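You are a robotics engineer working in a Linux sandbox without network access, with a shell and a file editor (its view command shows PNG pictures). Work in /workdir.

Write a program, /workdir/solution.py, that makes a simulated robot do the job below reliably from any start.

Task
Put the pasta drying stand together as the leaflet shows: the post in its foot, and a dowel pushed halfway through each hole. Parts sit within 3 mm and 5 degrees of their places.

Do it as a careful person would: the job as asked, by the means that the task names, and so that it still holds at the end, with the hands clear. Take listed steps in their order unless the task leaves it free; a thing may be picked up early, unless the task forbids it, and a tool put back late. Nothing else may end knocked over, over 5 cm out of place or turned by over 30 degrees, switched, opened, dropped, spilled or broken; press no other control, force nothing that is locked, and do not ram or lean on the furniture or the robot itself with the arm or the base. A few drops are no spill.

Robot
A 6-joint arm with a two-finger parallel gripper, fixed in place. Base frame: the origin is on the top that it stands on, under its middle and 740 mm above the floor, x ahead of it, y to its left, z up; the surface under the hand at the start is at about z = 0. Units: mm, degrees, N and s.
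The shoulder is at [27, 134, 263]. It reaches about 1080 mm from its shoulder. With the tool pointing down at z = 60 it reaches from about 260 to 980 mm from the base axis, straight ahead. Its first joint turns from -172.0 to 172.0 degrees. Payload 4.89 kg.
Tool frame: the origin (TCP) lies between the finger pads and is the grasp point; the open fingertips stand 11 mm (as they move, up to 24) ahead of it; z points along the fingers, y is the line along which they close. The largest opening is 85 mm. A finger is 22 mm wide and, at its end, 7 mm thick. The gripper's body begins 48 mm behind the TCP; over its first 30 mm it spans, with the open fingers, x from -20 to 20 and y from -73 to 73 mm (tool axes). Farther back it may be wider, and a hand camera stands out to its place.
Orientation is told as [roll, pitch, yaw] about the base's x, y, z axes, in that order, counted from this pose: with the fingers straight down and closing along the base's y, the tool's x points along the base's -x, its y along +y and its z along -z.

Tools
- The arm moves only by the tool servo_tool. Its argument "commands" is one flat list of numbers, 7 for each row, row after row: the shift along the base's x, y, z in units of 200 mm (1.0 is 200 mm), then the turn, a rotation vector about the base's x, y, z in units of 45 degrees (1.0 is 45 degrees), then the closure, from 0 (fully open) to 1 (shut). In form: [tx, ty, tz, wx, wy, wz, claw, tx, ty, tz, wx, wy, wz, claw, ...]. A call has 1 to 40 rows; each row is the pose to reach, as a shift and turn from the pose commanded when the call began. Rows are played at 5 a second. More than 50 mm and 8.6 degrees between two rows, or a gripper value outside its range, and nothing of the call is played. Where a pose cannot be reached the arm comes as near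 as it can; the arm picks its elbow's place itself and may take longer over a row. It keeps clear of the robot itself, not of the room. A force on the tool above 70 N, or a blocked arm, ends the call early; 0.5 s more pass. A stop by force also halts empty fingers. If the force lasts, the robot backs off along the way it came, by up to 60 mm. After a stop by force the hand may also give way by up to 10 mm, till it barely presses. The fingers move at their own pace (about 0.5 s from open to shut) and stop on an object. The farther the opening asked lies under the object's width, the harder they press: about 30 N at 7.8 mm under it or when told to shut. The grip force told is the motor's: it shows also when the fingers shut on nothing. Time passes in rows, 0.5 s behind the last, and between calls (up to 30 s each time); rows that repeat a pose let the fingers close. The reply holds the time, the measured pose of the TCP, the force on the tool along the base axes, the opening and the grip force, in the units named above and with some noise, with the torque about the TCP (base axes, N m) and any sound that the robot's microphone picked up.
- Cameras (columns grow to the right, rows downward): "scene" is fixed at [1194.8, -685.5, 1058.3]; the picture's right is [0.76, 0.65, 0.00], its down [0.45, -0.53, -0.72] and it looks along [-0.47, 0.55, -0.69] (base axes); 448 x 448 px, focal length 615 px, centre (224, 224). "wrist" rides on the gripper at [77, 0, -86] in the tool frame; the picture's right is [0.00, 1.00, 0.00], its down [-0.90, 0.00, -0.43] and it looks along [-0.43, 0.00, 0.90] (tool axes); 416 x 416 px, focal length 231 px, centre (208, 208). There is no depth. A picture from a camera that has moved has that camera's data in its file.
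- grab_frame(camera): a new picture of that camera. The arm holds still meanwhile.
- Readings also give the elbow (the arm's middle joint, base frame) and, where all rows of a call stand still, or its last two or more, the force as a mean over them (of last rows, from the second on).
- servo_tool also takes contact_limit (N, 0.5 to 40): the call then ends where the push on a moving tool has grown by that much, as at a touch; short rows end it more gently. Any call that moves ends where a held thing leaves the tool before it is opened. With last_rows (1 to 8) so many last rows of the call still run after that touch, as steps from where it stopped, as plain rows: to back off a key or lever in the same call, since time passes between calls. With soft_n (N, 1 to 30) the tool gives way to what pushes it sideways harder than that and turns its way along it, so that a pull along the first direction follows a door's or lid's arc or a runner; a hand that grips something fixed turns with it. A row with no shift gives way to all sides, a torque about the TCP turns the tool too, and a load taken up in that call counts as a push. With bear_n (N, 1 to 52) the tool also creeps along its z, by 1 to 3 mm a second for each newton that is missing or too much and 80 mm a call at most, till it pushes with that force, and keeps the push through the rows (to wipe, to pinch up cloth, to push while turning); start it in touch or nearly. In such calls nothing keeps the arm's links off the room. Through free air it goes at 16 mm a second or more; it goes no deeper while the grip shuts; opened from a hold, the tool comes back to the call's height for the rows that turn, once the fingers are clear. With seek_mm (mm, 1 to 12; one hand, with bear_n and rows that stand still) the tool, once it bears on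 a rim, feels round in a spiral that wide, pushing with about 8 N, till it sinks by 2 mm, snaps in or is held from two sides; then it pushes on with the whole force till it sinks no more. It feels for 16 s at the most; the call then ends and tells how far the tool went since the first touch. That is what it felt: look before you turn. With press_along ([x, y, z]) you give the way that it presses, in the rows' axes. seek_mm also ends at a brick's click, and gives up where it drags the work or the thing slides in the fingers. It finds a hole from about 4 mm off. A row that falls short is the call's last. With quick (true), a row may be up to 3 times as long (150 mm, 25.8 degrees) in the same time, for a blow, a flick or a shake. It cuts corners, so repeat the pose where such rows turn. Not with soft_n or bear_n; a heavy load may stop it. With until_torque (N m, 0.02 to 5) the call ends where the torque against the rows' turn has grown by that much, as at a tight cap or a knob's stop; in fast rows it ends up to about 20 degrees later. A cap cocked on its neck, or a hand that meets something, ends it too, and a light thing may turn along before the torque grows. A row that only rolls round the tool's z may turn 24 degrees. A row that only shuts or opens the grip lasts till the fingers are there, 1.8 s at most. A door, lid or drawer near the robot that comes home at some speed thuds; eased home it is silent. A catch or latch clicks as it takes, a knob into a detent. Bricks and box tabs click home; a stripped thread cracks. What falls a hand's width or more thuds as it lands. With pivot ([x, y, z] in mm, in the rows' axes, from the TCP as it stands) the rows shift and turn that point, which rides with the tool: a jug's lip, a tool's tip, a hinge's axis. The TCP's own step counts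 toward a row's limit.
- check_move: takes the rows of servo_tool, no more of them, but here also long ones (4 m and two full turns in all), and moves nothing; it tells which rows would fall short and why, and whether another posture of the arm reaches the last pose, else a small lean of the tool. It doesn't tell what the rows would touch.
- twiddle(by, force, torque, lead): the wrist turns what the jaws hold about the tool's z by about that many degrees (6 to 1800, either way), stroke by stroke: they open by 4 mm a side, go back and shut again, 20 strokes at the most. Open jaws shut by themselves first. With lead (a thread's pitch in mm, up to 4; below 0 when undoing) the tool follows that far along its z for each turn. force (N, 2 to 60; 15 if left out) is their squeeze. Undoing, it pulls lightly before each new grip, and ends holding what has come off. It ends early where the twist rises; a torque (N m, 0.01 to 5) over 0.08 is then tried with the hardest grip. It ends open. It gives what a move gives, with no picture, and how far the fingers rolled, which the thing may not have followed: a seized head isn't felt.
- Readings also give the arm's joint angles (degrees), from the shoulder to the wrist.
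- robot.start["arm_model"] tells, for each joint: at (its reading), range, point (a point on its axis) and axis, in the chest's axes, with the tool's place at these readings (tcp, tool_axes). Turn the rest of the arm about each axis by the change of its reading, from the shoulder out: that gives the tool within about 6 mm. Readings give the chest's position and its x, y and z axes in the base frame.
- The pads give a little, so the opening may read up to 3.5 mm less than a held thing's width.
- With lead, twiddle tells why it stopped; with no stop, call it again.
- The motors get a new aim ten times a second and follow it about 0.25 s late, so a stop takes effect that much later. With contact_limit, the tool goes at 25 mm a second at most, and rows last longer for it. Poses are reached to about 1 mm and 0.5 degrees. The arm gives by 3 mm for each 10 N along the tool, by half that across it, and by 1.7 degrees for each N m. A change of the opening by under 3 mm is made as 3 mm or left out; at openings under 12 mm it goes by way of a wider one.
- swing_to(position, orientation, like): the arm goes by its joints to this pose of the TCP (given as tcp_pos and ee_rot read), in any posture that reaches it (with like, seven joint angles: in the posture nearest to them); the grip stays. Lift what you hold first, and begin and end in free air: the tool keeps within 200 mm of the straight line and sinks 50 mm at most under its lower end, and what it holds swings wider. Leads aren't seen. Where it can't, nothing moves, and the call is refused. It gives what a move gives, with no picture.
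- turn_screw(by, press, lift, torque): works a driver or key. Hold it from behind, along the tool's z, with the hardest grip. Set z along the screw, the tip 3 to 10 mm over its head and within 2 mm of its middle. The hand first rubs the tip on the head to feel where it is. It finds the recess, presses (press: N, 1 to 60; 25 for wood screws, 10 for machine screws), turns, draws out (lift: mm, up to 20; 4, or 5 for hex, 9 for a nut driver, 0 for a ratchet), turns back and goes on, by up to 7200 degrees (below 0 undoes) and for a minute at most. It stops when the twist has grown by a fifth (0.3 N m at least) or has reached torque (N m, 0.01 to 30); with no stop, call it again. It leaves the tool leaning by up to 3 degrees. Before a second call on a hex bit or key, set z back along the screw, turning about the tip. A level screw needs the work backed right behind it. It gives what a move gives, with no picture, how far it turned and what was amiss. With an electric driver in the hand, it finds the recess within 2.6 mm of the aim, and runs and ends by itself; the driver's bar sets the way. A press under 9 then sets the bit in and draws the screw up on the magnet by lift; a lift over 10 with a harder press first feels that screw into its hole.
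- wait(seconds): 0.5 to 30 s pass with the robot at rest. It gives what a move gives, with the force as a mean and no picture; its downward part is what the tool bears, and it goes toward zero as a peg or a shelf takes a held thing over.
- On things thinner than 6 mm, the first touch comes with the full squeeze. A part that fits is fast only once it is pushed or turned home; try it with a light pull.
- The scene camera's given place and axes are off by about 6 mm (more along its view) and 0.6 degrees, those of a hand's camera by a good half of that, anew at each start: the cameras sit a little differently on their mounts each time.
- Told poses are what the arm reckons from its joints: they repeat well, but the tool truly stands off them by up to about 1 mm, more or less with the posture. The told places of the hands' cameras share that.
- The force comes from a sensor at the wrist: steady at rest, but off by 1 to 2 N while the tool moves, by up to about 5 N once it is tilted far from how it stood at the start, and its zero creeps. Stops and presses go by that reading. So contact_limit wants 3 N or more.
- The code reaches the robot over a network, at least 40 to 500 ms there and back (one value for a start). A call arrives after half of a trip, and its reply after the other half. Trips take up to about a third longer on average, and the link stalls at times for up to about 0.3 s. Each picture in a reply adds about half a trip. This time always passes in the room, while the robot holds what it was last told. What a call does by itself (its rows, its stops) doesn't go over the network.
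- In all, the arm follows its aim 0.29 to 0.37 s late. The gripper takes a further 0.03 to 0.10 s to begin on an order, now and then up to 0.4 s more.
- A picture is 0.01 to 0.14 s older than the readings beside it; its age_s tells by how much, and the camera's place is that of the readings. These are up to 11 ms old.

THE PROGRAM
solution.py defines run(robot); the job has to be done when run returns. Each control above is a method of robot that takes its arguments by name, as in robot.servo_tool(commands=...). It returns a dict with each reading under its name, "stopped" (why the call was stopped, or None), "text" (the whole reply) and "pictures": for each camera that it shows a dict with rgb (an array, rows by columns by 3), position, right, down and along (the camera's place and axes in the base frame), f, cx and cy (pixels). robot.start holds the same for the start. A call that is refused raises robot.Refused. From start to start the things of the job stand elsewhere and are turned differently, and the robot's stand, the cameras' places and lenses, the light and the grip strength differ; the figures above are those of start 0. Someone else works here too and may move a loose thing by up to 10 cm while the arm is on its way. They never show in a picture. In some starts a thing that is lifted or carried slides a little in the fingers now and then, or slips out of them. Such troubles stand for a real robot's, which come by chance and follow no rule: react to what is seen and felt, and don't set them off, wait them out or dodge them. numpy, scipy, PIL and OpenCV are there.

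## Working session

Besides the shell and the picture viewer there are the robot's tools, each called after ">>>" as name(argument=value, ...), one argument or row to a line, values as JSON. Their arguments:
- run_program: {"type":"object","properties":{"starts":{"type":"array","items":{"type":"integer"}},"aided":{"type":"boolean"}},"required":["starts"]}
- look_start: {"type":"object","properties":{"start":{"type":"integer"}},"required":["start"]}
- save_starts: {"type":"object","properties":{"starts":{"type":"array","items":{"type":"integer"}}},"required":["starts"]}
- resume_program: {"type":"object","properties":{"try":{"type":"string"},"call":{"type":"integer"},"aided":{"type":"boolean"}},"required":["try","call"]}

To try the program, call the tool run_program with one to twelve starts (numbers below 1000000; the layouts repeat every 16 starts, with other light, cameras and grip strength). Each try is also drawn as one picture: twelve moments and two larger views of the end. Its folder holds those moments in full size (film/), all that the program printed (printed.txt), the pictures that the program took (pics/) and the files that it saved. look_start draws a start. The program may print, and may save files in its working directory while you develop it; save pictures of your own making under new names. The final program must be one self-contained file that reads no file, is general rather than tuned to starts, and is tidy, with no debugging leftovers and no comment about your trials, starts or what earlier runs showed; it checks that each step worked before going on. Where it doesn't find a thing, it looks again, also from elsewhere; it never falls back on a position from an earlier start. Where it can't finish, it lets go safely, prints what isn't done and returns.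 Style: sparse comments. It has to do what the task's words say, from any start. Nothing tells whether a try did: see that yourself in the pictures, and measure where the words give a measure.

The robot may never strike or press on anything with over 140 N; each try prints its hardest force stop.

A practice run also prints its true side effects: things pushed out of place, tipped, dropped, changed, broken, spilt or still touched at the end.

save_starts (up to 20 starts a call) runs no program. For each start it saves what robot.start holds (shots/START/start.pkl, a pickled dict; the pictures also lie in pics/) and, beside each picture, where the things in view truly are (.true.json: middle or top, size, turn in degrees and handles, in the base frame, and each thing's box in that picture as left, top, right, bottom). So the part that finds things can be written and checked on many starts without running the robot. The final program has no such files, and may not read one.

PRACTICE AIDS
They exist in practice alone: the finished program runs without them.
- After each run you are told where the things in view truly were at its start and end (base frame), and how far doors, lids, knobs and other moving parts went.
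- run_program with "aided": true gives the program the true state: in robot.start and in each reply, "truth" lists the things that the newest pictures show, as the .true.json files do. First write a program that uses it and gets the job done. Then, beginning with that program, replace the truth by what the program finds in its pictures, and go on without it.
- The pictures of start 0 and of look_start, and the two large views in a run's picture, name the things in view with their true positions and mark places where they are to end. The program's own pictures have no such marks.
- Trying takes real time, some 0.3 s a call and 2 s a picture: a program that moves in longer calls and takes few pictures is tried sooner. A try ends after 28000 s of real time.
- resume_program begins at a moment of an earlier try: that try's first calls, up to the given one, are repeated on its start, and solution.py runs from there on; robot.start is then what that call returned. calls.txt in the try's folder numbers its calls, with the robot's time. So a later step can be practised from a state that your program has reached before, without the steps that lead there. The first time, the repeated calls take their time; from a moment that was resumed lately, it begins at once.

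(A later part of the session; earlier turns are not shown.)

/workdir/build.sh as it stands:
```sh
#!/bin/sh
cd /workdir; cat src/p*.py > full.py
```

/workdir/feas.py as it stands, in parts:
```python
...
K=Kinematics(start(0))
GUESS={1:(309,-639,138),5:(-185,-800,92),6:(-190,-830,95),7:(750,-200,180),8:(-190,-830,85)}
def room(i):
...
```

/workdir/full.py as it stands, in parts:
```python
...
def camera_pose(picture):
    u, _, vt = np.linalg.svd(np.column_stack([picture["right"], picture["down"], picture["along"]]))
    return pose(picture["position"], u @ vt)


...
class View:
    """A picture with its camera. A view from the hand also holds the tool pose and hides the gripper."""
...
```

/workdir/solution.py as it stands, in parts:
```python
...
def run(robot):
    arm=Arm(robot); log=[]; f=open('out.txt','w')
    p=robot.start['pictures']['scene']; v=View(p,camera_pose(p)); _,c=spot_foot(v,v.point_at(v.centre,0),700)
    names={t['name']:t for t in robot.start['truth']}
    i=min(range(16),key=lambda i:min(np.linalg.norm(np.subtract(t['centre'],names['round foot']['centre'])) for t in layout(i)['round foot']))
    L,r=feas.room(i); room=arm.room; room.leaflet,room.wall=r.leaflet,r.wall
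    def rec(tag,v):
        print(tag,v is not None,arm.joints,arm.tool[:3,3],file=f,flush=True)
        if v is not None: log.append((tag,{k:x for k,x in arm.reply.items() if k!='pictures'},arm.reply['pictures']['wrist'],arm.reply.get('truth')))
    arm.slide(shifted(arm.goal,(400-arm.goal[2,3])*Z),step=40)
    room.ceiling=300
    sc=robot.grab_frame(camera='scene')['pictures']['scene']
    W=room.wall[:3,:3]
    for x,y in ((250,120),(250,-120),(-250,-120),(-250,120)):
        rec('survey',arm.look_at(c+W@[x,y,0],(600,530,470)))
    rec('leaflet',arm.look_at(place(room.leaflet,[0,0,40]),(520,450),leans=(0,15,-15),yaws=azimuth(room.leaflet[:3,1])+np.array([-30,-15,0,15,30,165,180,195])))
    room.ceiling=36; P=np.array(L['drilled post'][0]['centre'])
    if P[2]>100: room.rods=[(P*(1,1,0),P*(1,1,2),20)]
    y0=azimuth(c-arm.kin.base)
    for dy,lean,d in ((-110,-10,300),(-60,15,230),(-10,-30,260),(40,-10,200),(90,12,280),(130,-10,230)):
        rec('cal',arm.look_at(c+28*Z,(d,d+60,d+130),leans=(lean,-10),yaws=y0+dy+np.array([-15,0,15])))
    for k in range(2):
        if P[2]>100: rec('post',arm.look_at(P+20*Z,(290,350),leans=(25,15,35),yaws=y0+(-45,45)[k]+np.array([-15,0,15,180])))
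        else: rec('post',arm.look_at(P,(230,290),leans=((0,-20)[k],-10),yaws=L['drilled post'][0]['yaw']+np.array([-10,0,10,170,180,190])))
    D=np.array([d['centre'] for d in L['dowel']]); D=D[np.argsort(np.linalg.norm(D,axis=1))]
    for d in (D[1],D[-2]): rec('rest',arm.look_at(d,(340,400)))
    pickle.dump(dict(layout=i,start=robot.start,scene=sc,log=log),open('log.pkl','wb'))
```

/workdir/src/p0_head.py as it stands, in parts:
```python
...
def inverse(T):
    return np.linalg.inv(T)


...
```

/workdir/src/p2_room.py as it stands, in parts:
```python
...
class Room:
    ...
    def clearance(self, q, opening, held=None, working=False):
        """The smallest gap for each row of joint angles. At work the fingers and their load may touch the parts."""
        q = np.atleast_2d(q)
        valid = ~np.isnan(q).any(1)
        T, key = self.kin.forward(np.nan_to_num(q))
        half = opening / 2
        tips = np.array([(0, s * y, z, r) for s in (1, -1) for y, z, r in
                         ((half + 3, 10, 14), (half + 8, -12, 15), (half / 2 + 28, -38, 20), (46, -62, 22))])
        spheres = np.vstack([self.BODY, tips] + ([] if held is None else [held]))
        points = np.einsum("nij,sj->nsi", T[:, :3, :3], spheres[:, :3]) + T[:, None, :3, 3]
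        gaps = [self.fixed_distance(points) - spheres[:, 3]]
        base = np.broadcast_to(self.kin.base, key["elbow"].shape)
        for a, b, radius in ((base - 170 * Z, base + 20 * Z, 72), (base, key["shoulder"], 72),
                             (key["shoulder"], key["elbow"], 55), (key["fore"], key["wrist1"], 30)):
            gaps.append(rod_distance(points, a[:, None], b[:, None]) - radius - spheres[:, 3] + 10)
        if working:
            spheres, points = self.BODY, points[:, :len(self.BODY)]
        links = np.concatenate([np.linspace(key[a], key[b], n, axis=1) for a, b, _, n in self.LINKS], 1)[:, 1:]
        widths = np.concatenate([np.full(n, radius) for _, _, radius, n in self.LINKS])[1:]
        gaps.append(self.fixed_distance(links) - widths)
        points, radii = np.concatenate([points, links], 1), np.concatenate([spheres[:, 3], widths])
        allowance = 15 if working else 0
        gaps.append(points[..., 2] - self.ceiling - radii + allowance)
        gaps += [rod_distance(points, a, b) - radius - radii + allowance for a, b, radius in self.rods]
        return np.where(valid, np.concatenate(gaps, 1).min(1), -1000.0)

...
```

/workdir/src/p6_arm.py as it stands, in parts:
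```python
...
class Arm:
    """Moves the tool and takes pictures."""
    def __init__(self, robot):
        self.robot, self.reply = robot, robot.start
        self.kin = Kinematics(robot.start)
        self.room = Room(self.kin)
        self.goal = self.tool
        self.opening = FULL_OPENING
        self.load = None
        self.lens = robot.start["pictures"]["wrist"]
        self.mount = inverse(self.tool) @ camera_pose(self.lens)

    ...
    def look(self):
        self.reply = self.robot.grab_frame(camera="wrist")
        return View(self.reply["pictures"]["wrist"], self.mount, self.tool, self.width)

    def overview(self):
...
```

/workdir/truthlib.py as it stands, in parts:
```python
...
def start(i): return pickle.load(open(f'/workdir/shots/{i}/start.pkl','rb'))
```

>>> run_program(
  starts=[36,37],
  aided=true,
)

```text
start 36: the program crashed; ended at 10 s after 5 calls; force stops 0; side effects: none; picture: runs/013_start36/film.png
truly, at the start (base frame, mm): round foot middle [125.0, -552.0, 14.0], turned -81.0 degrees; drilled post middle [19.0, -447.0, 17.0], turned 90.0 degrees; dowel middle [216.0, -851.0, 21.0], turned 74.0 degrees; dowel middle [171.0, -839.0, 21.0], turned 74.0 degrees; dowel middle [127.0, -827.0, 21.0], turned 74.0 degrees; dowel middle [266.0, -246.0, 21.0], turned 101.0 degrees; dowel middle [219.0, -255.0, 21.0], turned 101.0 degrees; dowel middle [176.0, -263.0, 21.0], turned 101.0 degrees; leaflet middle [-124.0, -830.0, 133.0], turned 86.0 degrees; dowel rest middle [171.0, -839.0, 11.0], turned 74.0 degrees; post block middle [-5.0, -360.0, 13.0], turned 90.0 degrees
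truly, at the end (base frame, mm): round foot middle [125.0, -552.0, 14.0], turned -81.0 degrees; drilled post middle [19.0, -447.0, 17.0], turned 90.0 degrees; dowel middle [216.0, -851.0, 21.0], turned 74.0 degrees; dowel middle [171.0, -839.0, 21.0], turned 74.0 degrees; dowel middle [127.0, -827.0, 21.0], turned 74.0 degrees; dowel middle [266.0, -246.0, 21.0], turned 101.0 degrees; dowel middle [219.0, -255.0, 21.0], turned 101.0 degrees; dowel middle [176.0, -263.0, 21.0], turned 101.0 degrees; post block middle [-5.0, -360.0, 13.0], turned 90.0 degrees; leaflet middle [-124.0, -830.0, 133.0], turned 86.0 degrees; dowel rest middle [171.0, -839.0, 11.0], turned 74.0 degrees; dowel rest middle [220.0, -255.0, 11.0], turned 101.0 degrees
Traceback (most recent call last):
  File "solution.py", line 25, in run
    rec('cal',arm.look_at(c+28*Z,(d,d+60,d+130),leans=(lean,-10),yaws=y0+dy+np.array([-15,0,15])))
              ~~~~~~~~~~~^^^^^^^^^^^^^^^^^^^^^^^^^^^^^^^^^^^^^^^^^^^^^^^^^^^^^^^^^^^^^^^^^^^^^^^^
  File "/workdir/full.py", line 708, in look_at
    return self.look()
           ~~~~~~~~~^^
  File "/workdir/full.py", line 687, in look
    return View(self.reply["pictures"]["wrist"], self.mount, self.tool, self.width)
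                                                             ^^^^^^^^^
  File "/workdir/full.py", line 627, in tool
    return tool_pose(self.reply)
  File "/workdir/full.py", line 268, in tool_pose
    return pose(reply["tcp_pos"], Rotation.from_euler("xyz", reply["ee_rot"], degrees=True).as_matrix() @ DOWN)
                ~~~~~^^^^^^^^^^^
KeyError: 'tcp_pos'

start 37: the program crashed; ended at 9 s after 5 calls; force stops 0; side effects: none; picture: runs/013_start37/film.png
truly, at the start (base frame, mm): round foot middle [195.0, -569.0, 14.0], turned -171.0 degrees; drilled post middle [242.0, -290.0, 17.0], turned 177.0 degrees; dowel middle [206.0, -833.0, 21.0], turned 97.0 degrees; dowel middle [159.0, -839.0, 21.0], turned 97.0 degrees; dowel middle [114.0, -844.0, 21.0], turned 97.0 degrees; dowel middle [189.0, -310.0, 21.0], turned 90.0 degrees; dowel middle [142.0, -310.0, 21.0], turned 90.0 degrees; dowel middle [97.0, -310.0, 21.0], turned 90.0 degrees; dowel rest middle [142.0, -310.0, 11.0], turned 90.0 degrees; post block middle [-5.0, -360.0, 13.0], turned 90.0 degrees
truly, at the end (base frame, mm): round foot middle [195.0, -569.0, 14.0], turned -171.0 degrees; drilled post middle [242.0, -290.0, 17.0], turned 177.0 degrees; dowel middle [206.0, -833.0, 21.0], turned 97.0 degrees; dowel middle [159.0, -839.0, 21.0], turned 97.0 degrees; dowel middle [114.0, -844.0, 21.0], turned 97.0 degrees; dowel middle [189.0, -310.0, 21.0], turned 90.0 degrees; dowel middle [142.0, -310.0, 21.0], turned 90.0 degrees; dowel middle [97.0, -310.0, 21.0], turned 90.0 degrees; post block middle [-5.0, -360.0, 13.0], turned 90.0 degrees; dowel rest middle [142.0, -310.0, 11.0], turned 90.0 degrees; leaflet middle [-125.0, -767.0, 133.0], turned 69.0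 degrees; dowel rest middle [159.0, -838.0, 11.0], turned 97.0 degrees
Traceback (most recent call last):
  File "solution.py", line 25, in run
    rec('cal',arm.look_at(c+28*Z,(d,d+60,d+130),leans=(lean,-10),yaws=y0+dy+np.array([-15,0,15])))
              ~~~~~~~~~~~^^^^^^^^^^^^^^^^^^^^^^^^^^^^^^^^^^^^^^^^^^^^^^^^^^^^^^^^^^^^^^^^^^^^^^^^
  File "/workdir/full.py", line 708, in look_at
    return self.look()
           ~~~~~~~~~^^
  File "/workdir/full.py", line 687, in look
    return View(self.reply["pictures"]["wrist"], self.mount, self.tool, self.width)
                                                             ^^^^^^^^^
  File "/workdir/full.py", line 627, in tool
    return tool_pose(self.reply)
  File "/workdir/full.py", line 268, in tool_pose
    return pose(reply["tcp_pos"], Rotation.from_euler("xyz", reply["ee_rot"], degrees=True).as_matrix() @ DOWN)
                ~~~~~^^^^^^^^^^^
KeyError: 'tcp_pos'
```

```bash
cd /workdir; cat runs/013_start36/out.txt; python3 - <<'E'
s=open('src/p6_arm.py').read()
s=s.replace('''        self.reply = self.robot.grab_frame(camera="wrist")
        return View(self.reply["pictures"]["wrist"], self.mount, self.tool, self.width)
''','''        return View(self.robot.grab_frame(camera="wrist")["pictures"]["wrist"], self.mount, self.tool, self.width)
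''').replace('''        self.lens = robot.start["pictures"]["wrist"]
        self.mount = inverse(self.tool) @ camera_pose(self.lens)''','''        self.mount = inverse(self.tool) @ camera_pose(robot.start["pictures"]["wrist"])''')
open('src/p6_arm.py','w').write(s)
s=open('src/p2_room.py').read()
s=s.replace('''        gaps.append(points[..., 2] - self.ceiling - radii + allowance)
''','''        far = np.linalg.norm(points[..., :2] - self.kin.base[:2], axis=-1) > 230
        gaps.append(points[..., 2] - np.where(far, self.ceiling, self.CLUTTER) - radii + allowance)
''')
open('src/p2_room.py','w').write(s)
s=open('feas.py').read()
s=s.replace("5:(-185,-800,92)","5:(-125,-767,69)").replace("6:(-190,-830,95)","6:(-245,-850,92)").replace("7:(750,-200,180)","7:(820,-242,180)").replace("8:(-190,-830,85)","8:(-215,-640,90)")
open('feas.py','w').write(s)
s=open('solution.py').read()
s=s.replace("arm=Arm(robot); log=[]","arm=Arm(robot); G=robot.grab_frame; last={}\n    def grab(camera):\n        last['g']=G(camera=camera); return last['g']\n    robot.grab_frame=grab; log=[]")
s=s.replace("{k:x for k,x in arm.reply.items() if k!='pictures'},arm.reply['pictures']['wrist'],arm.reply.get('truth')","arm.reply,last['g']['pictures']['wrist'],last['g'].get('truth')")
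open('solution.py','w').write(s)
E
./build.sh
```

```text
survey False [-105.   19.   74.   93.   90. -105.] [  21. -645.  400.]
survey False [-105.   19.   74.   93.   90. -105.] [  21. -645.  400.]
survey False [-105.   19.   74.   93.   90. -105.] [  21. -645.  400.]
survey False [-105.   19.   74.   93.   90. -105.] [  21. -645.  400.]
leaflet False [-105.   19.   74.   93.   90. -105.] [  21. -645.  400.]
```

>>> run_program(
  starts=[36,37],
  aided=true,
)

```text
start 36: the program ran to its end; ended at 52 s after 33 calls; force stops 0; side effects: none; picture: runs/014_start36/film.png
truly, at the start (base frame, mm): round foot middle [125.0, -552.0, 14.0], turned -81.0 degrees; drilled post middle [19.0, -447.0, 17.0], turned 90.0 degrees; dowel middle [216.0, -851.0, 21.0], turned 74.0 degrees; dowel middle [171.0, -839.0, 21.0], turned 74.0 degrees; dowel middle [127.0, -827.0, 21.0], turned 74.0 degrees; dowel middle [266.0, -246.0, 21.0], turned 101.0 degrees; dowel middle [219.0, -255.0, 21.0], turned 101.0 degrees; dowel middle [176.0, -263.0, 21.0], turned 101.0 degrees; leaflet middle [-124.0, -830.0, 133.0], turned 86.0 degrees; dowel rest middle [171.0, -839.0, 11.0], turned 74.0 degrees; post block middle [-5.0, -360.0, 13.0], turned 90.0 degrees
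truly, at the end (base frame, mm): round foot middle [125.0, -552.0, 14.0], turned -81.0 degrees; drilled post middle [19.0, -447.0, 17.0], turned 90.0 degrees; dowel middle [216.0, -851.0, 21.0], turned 74.0 degrees; dowel middle [171.0, -839.0, 21.0], turned 74.0 degrees; dowel middle [127.0, -827.0, 21.0], turned 74.0 degrees; dowel middle [266.0, -246.0, 21.0], turned 101.0 degrees; dowel middle [219.0, -255.0, 21.0], turned 101.0 degrees; dowel middle [176.0, -263.0, 21.0], turned 101.0 degrees; dowel rest middle [171.0, -839.0, 11.0], turned 74.0 degrees; leaflet middle [-124.0, -830.0, 133.0], turned 86.0 degrees

start 37: the program ran to its end; ended at 46 s after 32 calls; force stops 0; side effects: none; picture: runs/014_start37/film.png
truly, at the start (base frame, mm): round foot middle [195.0, -569.0, 14.0], turned -171.0 degrees; drilled post middle [242.0, -290.0, 17.0], turned 177.0 degrees; dowel middle [206.0, -833.0, 21.0], turned 97.0 degrees; dowel middle [159.0, -839.0, 21.0], turned 97.0 degrees; dowel middle [114.0, -844.0, 21.0], turned 97.0 degrees; dowel middle [189.0, -310.0, 21.0], turned 90.0 degrees; dowel middle [142.0, -310.0, 21.0], turned 90.0 degrees; dowel middle [97.0, -310.0, 21.0], turned 90.0 degrees; dowel rest middle [142.0, -310.0, 11.0], turned 90.0 degrees; post block middle [-5.0, -360.0, 13.0], turned 90.0 degrees
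truly, at the end (base frame, mm): round foot middle [195.0, -569.0, 14.0], turned -171.0 degrees; drilled post middle [242.0, -290.0, 17.0], turned 177.0 degrees; dowel middle [206.0, -833.0, 21.0], turned 97.0 degrees; dowel middle [159.0, -839.0, 21.0], turned 97.0 degrees; dowel middle [114.0, -844.0, 21.0], turned 97.0 degrees; dowel middle [189.0, -310.0, 21.0], turned 90.0 degrees; dowel middle [142.0, -310.0, 21.0], turned 90.0 degrees; dowel middle [97.0, -310.0, 21.0], turned 90.0 degrees; dowel rest middle [159.0, -838.0, 11.0], turned 97.0 degrees; leaflet middle [-125.0, -767.0, 133.0], turned 69.0 degrees
```

```bash
cd /workdir; ls; cat build.sh; wc -l src/*; cat src/p0_head.py src/p1_kin.py src/p2_room.py
```

```text
__pycache__
build.sh
dbg.py
feas.py
full.py
lay.py
lib0.py
m004.pkl
m1.npy
m1.py
m2.npy
m2.py
mont.py
pics
runs
shots
showlog.py
solution.py
src
start0
t_coarse.py
t_feat.py
t_fit.py
t_show.py
truthlib.py
view
vis0.py
#!/bin/sh
cd /workdir; cat src/p*.py > full.py
   86 src/p0_head.py
   57 src/p1_kin.py
  124 src/p2_room.py
  129 src/p3_view.py
   58 src/p4_find.py
  153 src/p5_fit.py
  103 src/p6_arm.py
  710 total
"""Assembles the pasta drying stand: the post into its foot, then a dowel halfway through each hole."""
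import itertools

import cv2
import numpy as np
from scipy.ndimage import map_coordinates
from scipy.optimize import least_squares
from scipy.spatial.transform import Rotation

# The parts, in mm. The post's frame: origin at its middle, z to the knob, x along the lowest hole.
FOOT_R, FOOT_TOP, SOCKET = 85.0, 28.0, 10.25
POST_R, POST_HALF, SHOULDER, TENON = 17.0, 142.5, -119.5, 10.0
SEAT_Z = FOOT_TOP - SHOULDER
HOLES = [(-20.5 + 24.0 * k, 30.0 * k) for k in range(6)]
DOWEL_R, DOWEL_HALF, REST_Z = 5.0, 130.0, 21.0

# The hand, in the tool frame.
DOWN = np.diag([-1.0, 1.0, -1.0])
FULL_OPENING = 85.0
X, Y, Z = np.eye(3)


class Trouble(Exception):
    """A step that did not work."""


def unit(v):
    return v / np.linalg.norm(v, axis=-1, keepdims=True)


def heading(degrees):
    a = np.radians(degrees)
    return np.stack([np.cos(a), np.sin(a), 0 * a], -1)


def azimuth(v):
    return np.degrees(np.arctan2(v[1], v[0]))


def wrap(angle, period=360.0):
    return (angle + period / 2) % period - period / 2


def turn(degrees):
    """The rotation matrix of a rotation vector in degrees."""
    return cv2.Rodrigues(np.radians(np.asarray(degrees, float)))[0]


def turn_between(a, b):
    return np.degrees(Rotation.from_matrix(b[:3, :3] @ a[:3, :3].T).as_rotvec())


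def pose(position=(0, 0, 0), rotation=np.eye(3)):
    T = np.eye(4)
    T[:3, :3], T[:3, 3] = rotation, position
    return T


def shifted(T, shift):
    return pose(T[:3, 3] + shift, T[:3, :3])


def turned(T, degrees, about):
    R = turn(degrees)
    return pose(about + R @ (T[:3, 3] - about), R @ T[:3, :3])


def place(T, points):
    return np.asarray(points) @ T[:3, :3].T + T[:3, 3]


def inverse(T):
    return np.linalg.inv(T)


def level_pose(position, yaw):
    return pose(position, turn(yaw * Z))


def line(start, end, step=35.0, angle=7.0):
    """Poses along the straight way from start (left out) to end."""
    shift, spin = end[:3, 3] - start[:3, 3], turn_between(start, end)
    n = max(1, int(np.ceil(max(np.linalg.norm(shift) / step, np.linalg.norm(spin) / angle))))
    return [pose(start[:3, 3] + shift * i / n, turn(spin * i / n) @ start[:3, :3]) for i in range(1, n + 1)]


class Kinematics:
    """The arm in its elbow-up posture."""

    def __init__(self, start):
        model = start["arm_model"]
        at, point, axis = (np.array(model[key], float) for key in ("at", "point", "axis"))
        limits = np.delete(np.array(model["range"], float), 2, 0)
        self.low, self.high = limits[:, 0] + 2, limits[:, 1] - 2
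        self.low[2], self.low[4], self.high[4] = 14, 20, 160
        self.base = point[0] + [0, 0, start["chest position"][2]]
        local = (point - point[0]) @ turn(at[0] * Z)
        self.side_upper, self.side_fore, self.side_wrist = local[1, 1], local[3, 1], local[6, 1]
        self.upper = np.linalg.norm((local[3] - local[1])[::2])
        self.fore = np.linalg.norm((local[4] - local[3])[::2])
        self.wrist = abs((point[6] - point[5]) @ axis[5])
        self.hand = abs((np.array(model["tcp"]) - point[5]) @ axis[6])

    def forward(self, q):
        """Tool poses and the arm's key points for an array of joint angles."""
        q = np.radians(np.atleast_2d(q))
        out = heading(np.degrees(q[:, 0]))
        side = np.cross(Z, out)
        pitch = q[:, 1] + q[:, 2] - q[:, 3]

        def leaning(angle):
            return out * np.sin(angle)[:, None] + Z * np.cos(angle)[:, None]

        elbow = self.base + self.upper * leaning(q[:, 1])
        forearm_end = elbow + self.fore * leaning(q[:, 1] + q[:, 2])
        centre = forearm_end + self.wrist * leaning(pitch + np.pi / 2) + self.side_wrist * side
        inner = Rotation.from_euler("YXZ", np.column_stack([pitch, np.pi / 2 - q[:, 4], -q[:, 5]]))
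        T = np.tile(np.eye(4), (len(q), 1, 1))
        T[:, :3, :3] = (Rotation.from_rotvec(q[:, :1] * Z) * inner).as_matrix() @ DOWN
        T[:, :3, 3] = centre + self.hand * T[:, :3, 2]
        return T, dict(shoulder=self.base + self.side_upper * side, elbow=elbow + self.side_upper * side,
                       fore=elbow + self.side_fore * side, wrist1=forearm_end + self.side_fore * side,
                       wrist2=forearm_end + self.side_wrist * side, wrist3=centre)

    def solve(self, T):
        """Joint angles for an array of tool poses; rows of NaN where one is out of reach."""
        T = np.reshape(T, (-1, 4, 4))
        w = T[:, :3, 3] - self.hand * T[:, :3, 2] - self.base
        with np.errstate(invalid="ignore"):
            reach = np.sqrt(w[:, 0] ** 2 + w[:, 1] ** 2 - self.side_wrist ** 2)
            q1 = np.arctan2(w[:, 1], w[:, 0]) - np.arctan2(self.side_wrist, np.nan_to_num(reach))
            inner = Rotation.from_rotvec(-q1[:, None] * Z).as_matrix() @ T[:, :3, :3] @ DOWN
            pitch = np.arctan2(inner[:, 0, 2], inner[:, 2, 2])
            q5 = np.pi / 2 + np.arcsin(np.clip(inner[:, 1, 2], -1, 1))
            q6 = -np.arctan2(inner[:, 1, 0], inner[:, 1, 1])
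            r, z = reach - self.wrist * np.cos(pitch), w[:, 2] + self.wrist * np.sin(pitch)
            q3 = np.arccos((r * r + z * z - self.upper ** 2 - self.fore ** 2) / (2 * self.upper * self.fore))
            q2 = np.arctan2(r, z) - np.arctan2(self.fore * np.sin(q3), self.upper + self.fore * np.cos(q3))
            q = np.degrees(np.column_stack([wrap(q1, 2 * np.pi), q2, q3, q2 + q3 - pitch, q5, q6]))
            q[~(np.all((q >= self.low) & (q <= self.high), 1) & (reach > 110))] = np.nan
        return q


def rod_distance(points, a, b):
    along = b - a
    share = np.clip(np.sum((points - a) * along, -1) / np.sum(along * along, -1), 0, 1)
    return np.linalg.norm(points - a - share[..., None] * along, axis=-1)


def box_distance(points, low, high):
    gap = np.maximum(np.subtract(low, points), points - high)
    return np.linalg.norm(np.maximum(gap, 0), axis=-1) + np.minimum(gap.max(-1), 0)


def rod_spheres(T, half, radius):
    """Spheres along a rod that lies on the z axis of T."""
    points = place(T, np.outer(np.linspace(-half, half, 11), Z))
    return np.column_stack([points, np.full(len(points), radius)])


class Room:
    """What the arm must keep clear of, and ways round it."""

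    CLUTTER = 36.0
    BODY = np.array([(0, 0, -60, 26), (0, 0, -100, 42), (0, 0, -135, 44), (0, 0, -170, 44), (0, 0, -205, 46),
                     (0, 0, -242, 55), (0, 0, -268, 46), (80, 0, -97, 25), (55, 0, -110, 16),
                     (-47, 10, -91, 21), (-47, -10, -91, 21)], float)
    LINKS = (("shoulder", "elbow", 52, 7), ("elbow", "fore", 62, 3), ("fore", "wrist1", 46, 7),
             ("wrist1", "wrist2", 54, 3), ("wrist2", "wrist3", 48, 3))

    def __init__(self, kin):
        self.kin = kin
        self.leaflet = None
        self.wall = None
        self.rods = []
        self.ceiling = self.CLUTTER
        self.random = np.random.default_rng(0)

    def fixed_distance(self, points):
        """Distance to the robot's stand, the leaflet, the wall and what is stored along the wall."""
        gaps = [box_distance(points, (-145, -210, 66), (160, 130, 102)),
                rod_distance(points, np.array([-105, -155, 100.0]), np.array([-105, -155, 1200.0])) - 34]
        if self.leaflet is not None:
            x, y, z = np.moveaxis(place(inverse(self.leaflet), points), -1, 0)
            sides = np.stack([np.abs(x) - 210, np.maximum(0.508 * z - 0.861 * y, y - 195), z - 265], -1)
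            gaps.append(np.linalg.norm(np.maximum(sides, 0), axis=-1) + np.minimum(sides.max(-1), 0))
        if self.wall is not None:
            depth = place(inverse(self.wall), points)[..., 1]
            gaps += [-depth, np.maximum(-depth - 100, points[..., 2] - 180)]
        return np.min(gaps, 0)

    def clearance(self, q, opening, held=None, working=False):
        """The smallest gap for each row of joint angles. At work the fingers and their load may touch the parts."""
        q = np.atleast_2d(q)
        valid = ~np.isnan(q).any(1)
        T, key = self.kin.forward(np.nan_to_num(q))
        half = opening / 2
        tips = np.array([(0, s * y, z, r) for s in (1, -1) for y, z, r in
                         ((half + 3, 10, 14), (half + 8, -12, 15), (half / 2 + 28, -38, 20), (46, -62, 22))])
        spheres = np.vstack([self.BODY, tips] + ([] if held is None else [held]))
        points = np.einsum("nij,sj->nsi", T[:, :3, :3], spheres[:, :3]) + T[:, None, :3, 3]
        gaps = [self.fixed_distance(points) - spheres[:, 3]]
        base = np.broadcast_to(self.kin.base, key["elbow"].shape)
        for a, b, radius in ((base - 170 * Z, base + 20 * Z, 72), (base, key["shoulder"], 72),
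                             (key["shoulder"], key["elbow"], 55), (key["fore"], key["wrist1"], 30)):
            gaps.append(rod_distance(points, a[:, None], b[:, None]) - radius - spheres[:, 3] + 10)
        if working:
            spheres, points = self.BODY, points[:, :len(self.BODY)]
        links = np.concatenate([np.linspace(key[a], key[b], n, axis=1) for a, b, _, n in self.LINKS], 1)[:, 1:]
        widths = np.concatenate([np.full(n, radius) for _, _, radius, n in self.LINKS])[1:]
        gaps.append(self.fixed_distance(links) - widths)
        points, radii = np.concatenate([points, links], 1), np.concatenate([spheres[:, 3], widths])
        allowance = 15 if working else 0
        far = np.linalg.norm(points[..., :2] - self.kin.base[:2], axis=-1) > 230
        gaps.append(points[..., 2] - np.where(far, self.ceiling, self.CLUTTER) - radii + allowance)
        gaps += [rod_distance(points, a, b) - radius - radii + allowance for a, b, radius in self.rods]
        return np.where(valid, np.concatenate(gaps, 1).min(1), -1000.0)

    def work_clearance(self, corners, opening, held=None):
        """The smallest gap along straight moves through these tool poses."""
        poses = [corners[0]] + [T for a, b in zip(corners, corners[1:]) for T in line(a, b)]
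        q = self.kin.solve(poses)
        if len(q) > 1 and not np.abs(np.diff(q, axis=0)).max() < 30:
            return -1000.0
        return self.clearance(q, opening, held, working=True).min()

    def effort(self, a, b):
        return np.linalg.norm((b - a) * (12, 10, 7, 4, 4, 2.5), axis=-1)

    def sweep(self, corners):
        legs = [np.linspace(a, b, int(self.effort(a, b) / 22) + 2)[1:] for a, b in zip(corners, corners[1:])]
        return np.vstack([corners[0]] + legs)

    def route(self, start, goal, opening, held=None):
        """A short free way between two sets of joint angles, or None."""
        ends = self.clearance([start, goal], opening, held)

        def free(corners, margin):
            q = self.sweep(corners)
            wanted = np.minimum(margin, np.minimum(ends[0] - 3 + 0.12 * self.effort(q, start),
                                                   ends[1] - 3 + 0.12 * self.effort(q, goal)))
            return bool(np.all(self.clearance(q, opening, held) >= wanted))

        def near(q):
            T = self.kin.forward(q)[0][0]
            shifts = [(0, 0, h) for h in (40, 90, 160, 240, 320)]
            shifts += list(self.random.uniform((-220, -220, 0), (220, 220, 340), (40, 3)))
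            options = self.kin.solve([shifted(T, shift) for shift in shifts])
            return [q] + list(options[self.clearance(options, opening, held) > 25])

        for margin in (45, 25):
            if free([start, goal], margin):
                return self.sweep([start, goal])
            outs = [q for q in near(start) if free([start, q], margin)]
            ins = [q for q in near(goal) if free([q, goal], margin)]
            ways = [[start, a, b, goal] for a in outs for b in ins]
            ways.sort(key=lambda way: sum(map(self.effort, way, way[1:])))
            for _ in range(200 if ways else 0):
                way = ways[self.random.integers(len(ways))]
                middle = (way[1] + way[2]) / 2 + self.random.normal(0, (15, 15, 20, 25, 15, 30))
                ways.append(way[:2] + [np.clip(middle, self.kin.low, self.kin.high)] + way[2:])
            for way in ways:
                if free(way, margin):
                    return self.sweep(way)
        return None
```

```bash
cd /workdir; cat src/p3_view.py src/p4_find.py
```

```text
def tool_pose(reply):
    return pose(reply["tcp_pos"], Rotation.from_euler("xyz", reply["ee_rot"], degrees=True).as_matrix() @ DOWN)


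def camera_pose(picture):
    u, _, vt = np.linalg.svd(np.column_stack([picture["right"], picture["down"], picture["along"]]))
    return pose(picture["position"], u @ vt)


def nudge(x):
    """The pose change of six numbers: a shift and a rotation vector in degrees."""
    return pose(x[:3], turn(x[3:]))


def box_corners(xs, ys, zs):
    return np.array(list(itertools.product(xs, ys, zs)), float)


def gripper_shapes(opening):
    """Convex pieces of the gripper, in the tool frame."""
    half = opening / 2
    joint = -79 + np.sqrt(57.1 ** 2 - (half - 4.9) ** 2)
    pad = box_corners((-11, 11), (half + 0.3, half + 8), (joint + 6, joint + 45))
    heel = box_corners((-14, 14), (half + 5, half + 30), (joint - 14, joint - 2))
    finger = [pad, np.vstack([heel, box_corners((-8, 8), (half + 7, half + 13), (joint + 28,))]),
              np.vstack([box_corners((-19.5, 19.5), (half + 3.5, half + 15), (joint - 6, joint + 3)),
                         box_corners((-19.5, 19.5), (8, 20), (-77,))]),
              np.vstack([heel, box_corners((-14, 14), (20, 66), (-72,))])]
    body = np.vstack([box_corners((-18, 18), (-18, 18), (-55,)), box_corners((-36, 36), (-36, 36), (-80,))])
    return finger + [shape * (1, -1, 1) for shape in finger] + [body]


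class View:
    """A picture with its camera. A view from the hand also holds the tool pose and hides the gripper."""

    def __init__(self, picture, mount, tool=None, opening=None):
        self.rgb = picture["rgb"].astype(np.float32)
        self.log = np.log(self.rgb + 10)
        self.f, self.centre = picture["f"], np.array([picture["cx"], picture["cy"]]) - 0.5
        self.tool, self.opening = tool, opening
        self.set_mount(mount)
        self.table = table_colour(self.log[::3, ::3][self.clear[::3, ::3] > 0])

    def set_mount(self, mount):
        self.camera = mount if self.tool is None else self.tool @ mount
        self.eye = self.camera[:3, 3]
        self.clear = np.pad(np.ones(np.subtract(self.rgb.shape[:2], 4), np.uint8), 2)
        if self.tool is not None:
            self.hide([place(self.tool, shape) for shape in gripper_shapes(self.opening)])

    def hide(self, shapes):
        for shape in shapes:
            hull = cv2.convexHull(np.clip(self.pixels(shape), -5000, 5000).astype(np.float32))
            cv2.fillConvexPoly(self.clear, np.round(hull).astype(np.int32), 0)

    def pixels(self, points, camera=None):
        camera = self.camera if camera is None else camera
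        local = (points - camera[:3, 3]) @ camera[:3, :3]
        return local[..., :2] / np.maximum(local[..., 2:], 1.0) * self.f + self.centre

    def point_at(self, pixel, height):
        ray = self.camera[:3, :3] @ np.append((pixel - self.centre) / self.f, 1)
        return self.eye + ray * (height - self.eye[2]) / ray[2]

    def sample(self, image, uv):
        """The image's values at these pixels, and whether each is in plain sight."""
        flat = np.clip(uv, -9, 9000).astype(np.float32).reshape(-1, 2)
        grid = np.resize(flat, (-(-len(flat) // 1000), 1000, 2))
        values = cv2.remap(image, grid, None, cv2.INTER_LINEAR, borderMode=cv2.BORDER_REPLICATE)
        seen = cv2.remap(self.clear, grid, None, cv2.INTER_NEAREST)
        values = values.reshape((-1,) + image.shape[2:])[:len(flat)]
        return values.reshape(uv.shape[:-1] + image.shape[2:]), seen.ravel()[:len(flat)].reshape(uv.shape[:-1]) > 0


class TopView:
    """A view redrawn as a map of one level; colours are logarithms, counted from the table's."""

    def __init__(self, view, middle, half, pitch, height):
        self.pitch, self.n = pitch, int(half / pitch)
        self.middle = np.array([middle[0], middle[1], height], float)
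        steps = np.arange(-self.n, self.n + 1) * pitch
        self.points = self.middle + np.stack(np.broadcast_arrays(steps[None, :], steps[:, None], 0.0), -1)
        log, self.seen = view.sample(view.log, view.pixels(self.points))
        self.seen &= np.linalg.norm(self.points - self.middle, axis=-1) < half
        self.colour = log - view.table

    def peaks(self, score, apart, count):
        score = score.copy()
        for _ in range(count):
            row, column = np.unravel_index(np.argmax(score), score.shape)
            yield float(score[row, column]), row, column
            cv2.circle(score, (int(column), int(row)), int(apart / self.pitch), -9.0, -1)

    def bars(self, channels, respond, length, cap, apart=20, count=1, angles=np.arange(0, 180, 2.0)):
        """The best (score, middle, yaw) of straight things. respond gets a function that reads the channels
        at a distance to the left of the thing; its answer should be high along it and low past its ends."""
        size, turn_point = (2 * self.n + 1,) * 2, (float(self.n),) * 2
        image = np.dstack([channels, self.seen]).astype(np.float32)
        best, yaws = np.full(size, -9.0, np.float32), np.zeros(size)
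        inner, outer = (int(span / self.pitch / 2) * 2 + 1 for span in (length, length + 2 * cap))
        for angle in angles:
            matrix = cv2.getRotationMatrix2D(turn_point, float(angle), 1.0)
            level, seen = cv2.warpAffine(image, matrix, size), [True]

            def beside(distance):
                rows = np.roll(level, -int(round(distance / self.pitch)), 0)
                seen[0] = seen[0] & (rows[..., -1] > 0.99)
                return rows[..., :-1]

            response = respond(beside)
            response = np.where(seen[0], response, 0.25).astype(np.float32)
            within, whole = (cv2.boxFilter(response, -1, (n, 1), normalize=False) for n in (inner, outer))
            score = within / inner - 0.4 * (whole - within) / (outer - inner)
            score = cv2.warpAffine(score, matrix, size, flags=cv2.INTER_LINEAR | cv2.WARP_INVERSE_MAP)
            yaws[score > best] = angle
            best = np.maximum(best, score)
        return [(score, self.points[row, column], yaws[row, column])
                for score, row, column in self.peaks(best, apart, count)]


def table_colour(log):
    """The table is the brighter part of what is strongly orange."""
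    warmth = log[:, 0] - log[:, 2]
    orange = log[(warmth > 0.5) & (log[:, 1] - log[:, 2] > 0.55 * warmth)]
    if len(orange) < 20:
        return np.log(np.float32([210, 160, 95]))
    return np.median(orange[orange[:, 1] >= np.median(orange[:, 1])], 0)


def ramp(values, low, high):
    return np.clip((values - low) / (high - low), 0, 1)


def spot_foot(view, middle, half):
    """(score, middle) of the best pale disc."""
    top = TopView(view, middle, half, 3.0, FOOT_TOP)
    pale = cv2.GaussianBlur(top.colour @ np.float32([0, 0.4, 0.6]), (0, 0), 1)
    score = np.zeros(pale.shape, np.float32)
    for way in heading(np.arange(0, 360, 12.0)):
        (core, a), (inner, b), (outer, c) = (
            [np.roll(image, np.round(-way[1::-1] * radius / top.pitch).astype(int), (0, 1)) for image in (pale, top.seen)]
            for radius in (45, FOOT_R - 8, FOOT_R + 8))
        score += np.where(a & b & c, np.clip((np.minimum(inner, core + 0.1) - outer) / 0.2, -1, 1), 0.2) / 30
    value, row, column = next(top.peaks(score, 0, 1))
    return value, top.points[row, column] * (1, 1, 0)


def spot_dowels(view, middle, half, height=REST_Z):
    """(score, middle, yaw) of thin pale bars over the table."""
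    top = TopView(view, middle, half, 2.5, height)
    channels = np.dstack([top.colour @ np.float32([0, 0.4, 0.6]), top.colour @ np.float32([1, 0, -1])])

    def respond(beside):
        core, left, right = beside(0), beside(12.5), beside(-12.5)
        wood = ramp(np.maximum(np.maximum(left, right), beside(22))[..., 1], -0.35, -0.15)
        return wood * ramp(core[..., 0] - np.maximum(left, right)[..., 0], 0.0, 0.22)

    return top.bars(channels, respond, 2 * DOWEL_HALF, 25, 30, 10)


def redness(colour):
    return colour @ np.float32([1, -1.6, 0.45])


def spot_lying_post(view, middle, half):
    top = TopView(view, middle, half, 4.0, POST_R)
    red = cv2.GaussianBlur(redness(top.colour), (0, 0), 1)

    def respond(beside):
        core = np.minimum(beside(8), beside(-8))[..., 0]
        return ramp(core, 0.1, 0.3) * ramp(core - np.maximum(beside(36), beside(-36))[..., 0], 0.0, 0.2)

    return top.bars(red, respond, 2 * POST_HALF - 10, 30, 40, 2, np.arange(0, 180, 3.0))


def spot_leaflet(view, middle, half):
    """(score, middle, yaw) of the leaflet's lower edge, with the card on its left."""
    top = TopView(view, middle, half, 5.0, 0.0)
    channels = np.dstack([top.colour @ np.float32([-1, 0, 1]), top.colour[..., 2]])

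    def respond(beside):
        card, table = np.minimum(beside(10), beside(20)), np.minimum(beside(-10), beside(-20))
        return ramp(np.minimum(*np.moveaxis(card - table, -1, 0)), 0.05, 0.35) * ramp(card[..., 0], 0.1, 0.3)

    return top.bars(channels, respond, 420, 60, 60, 3, np.arange(0, 360, 3.0))
```

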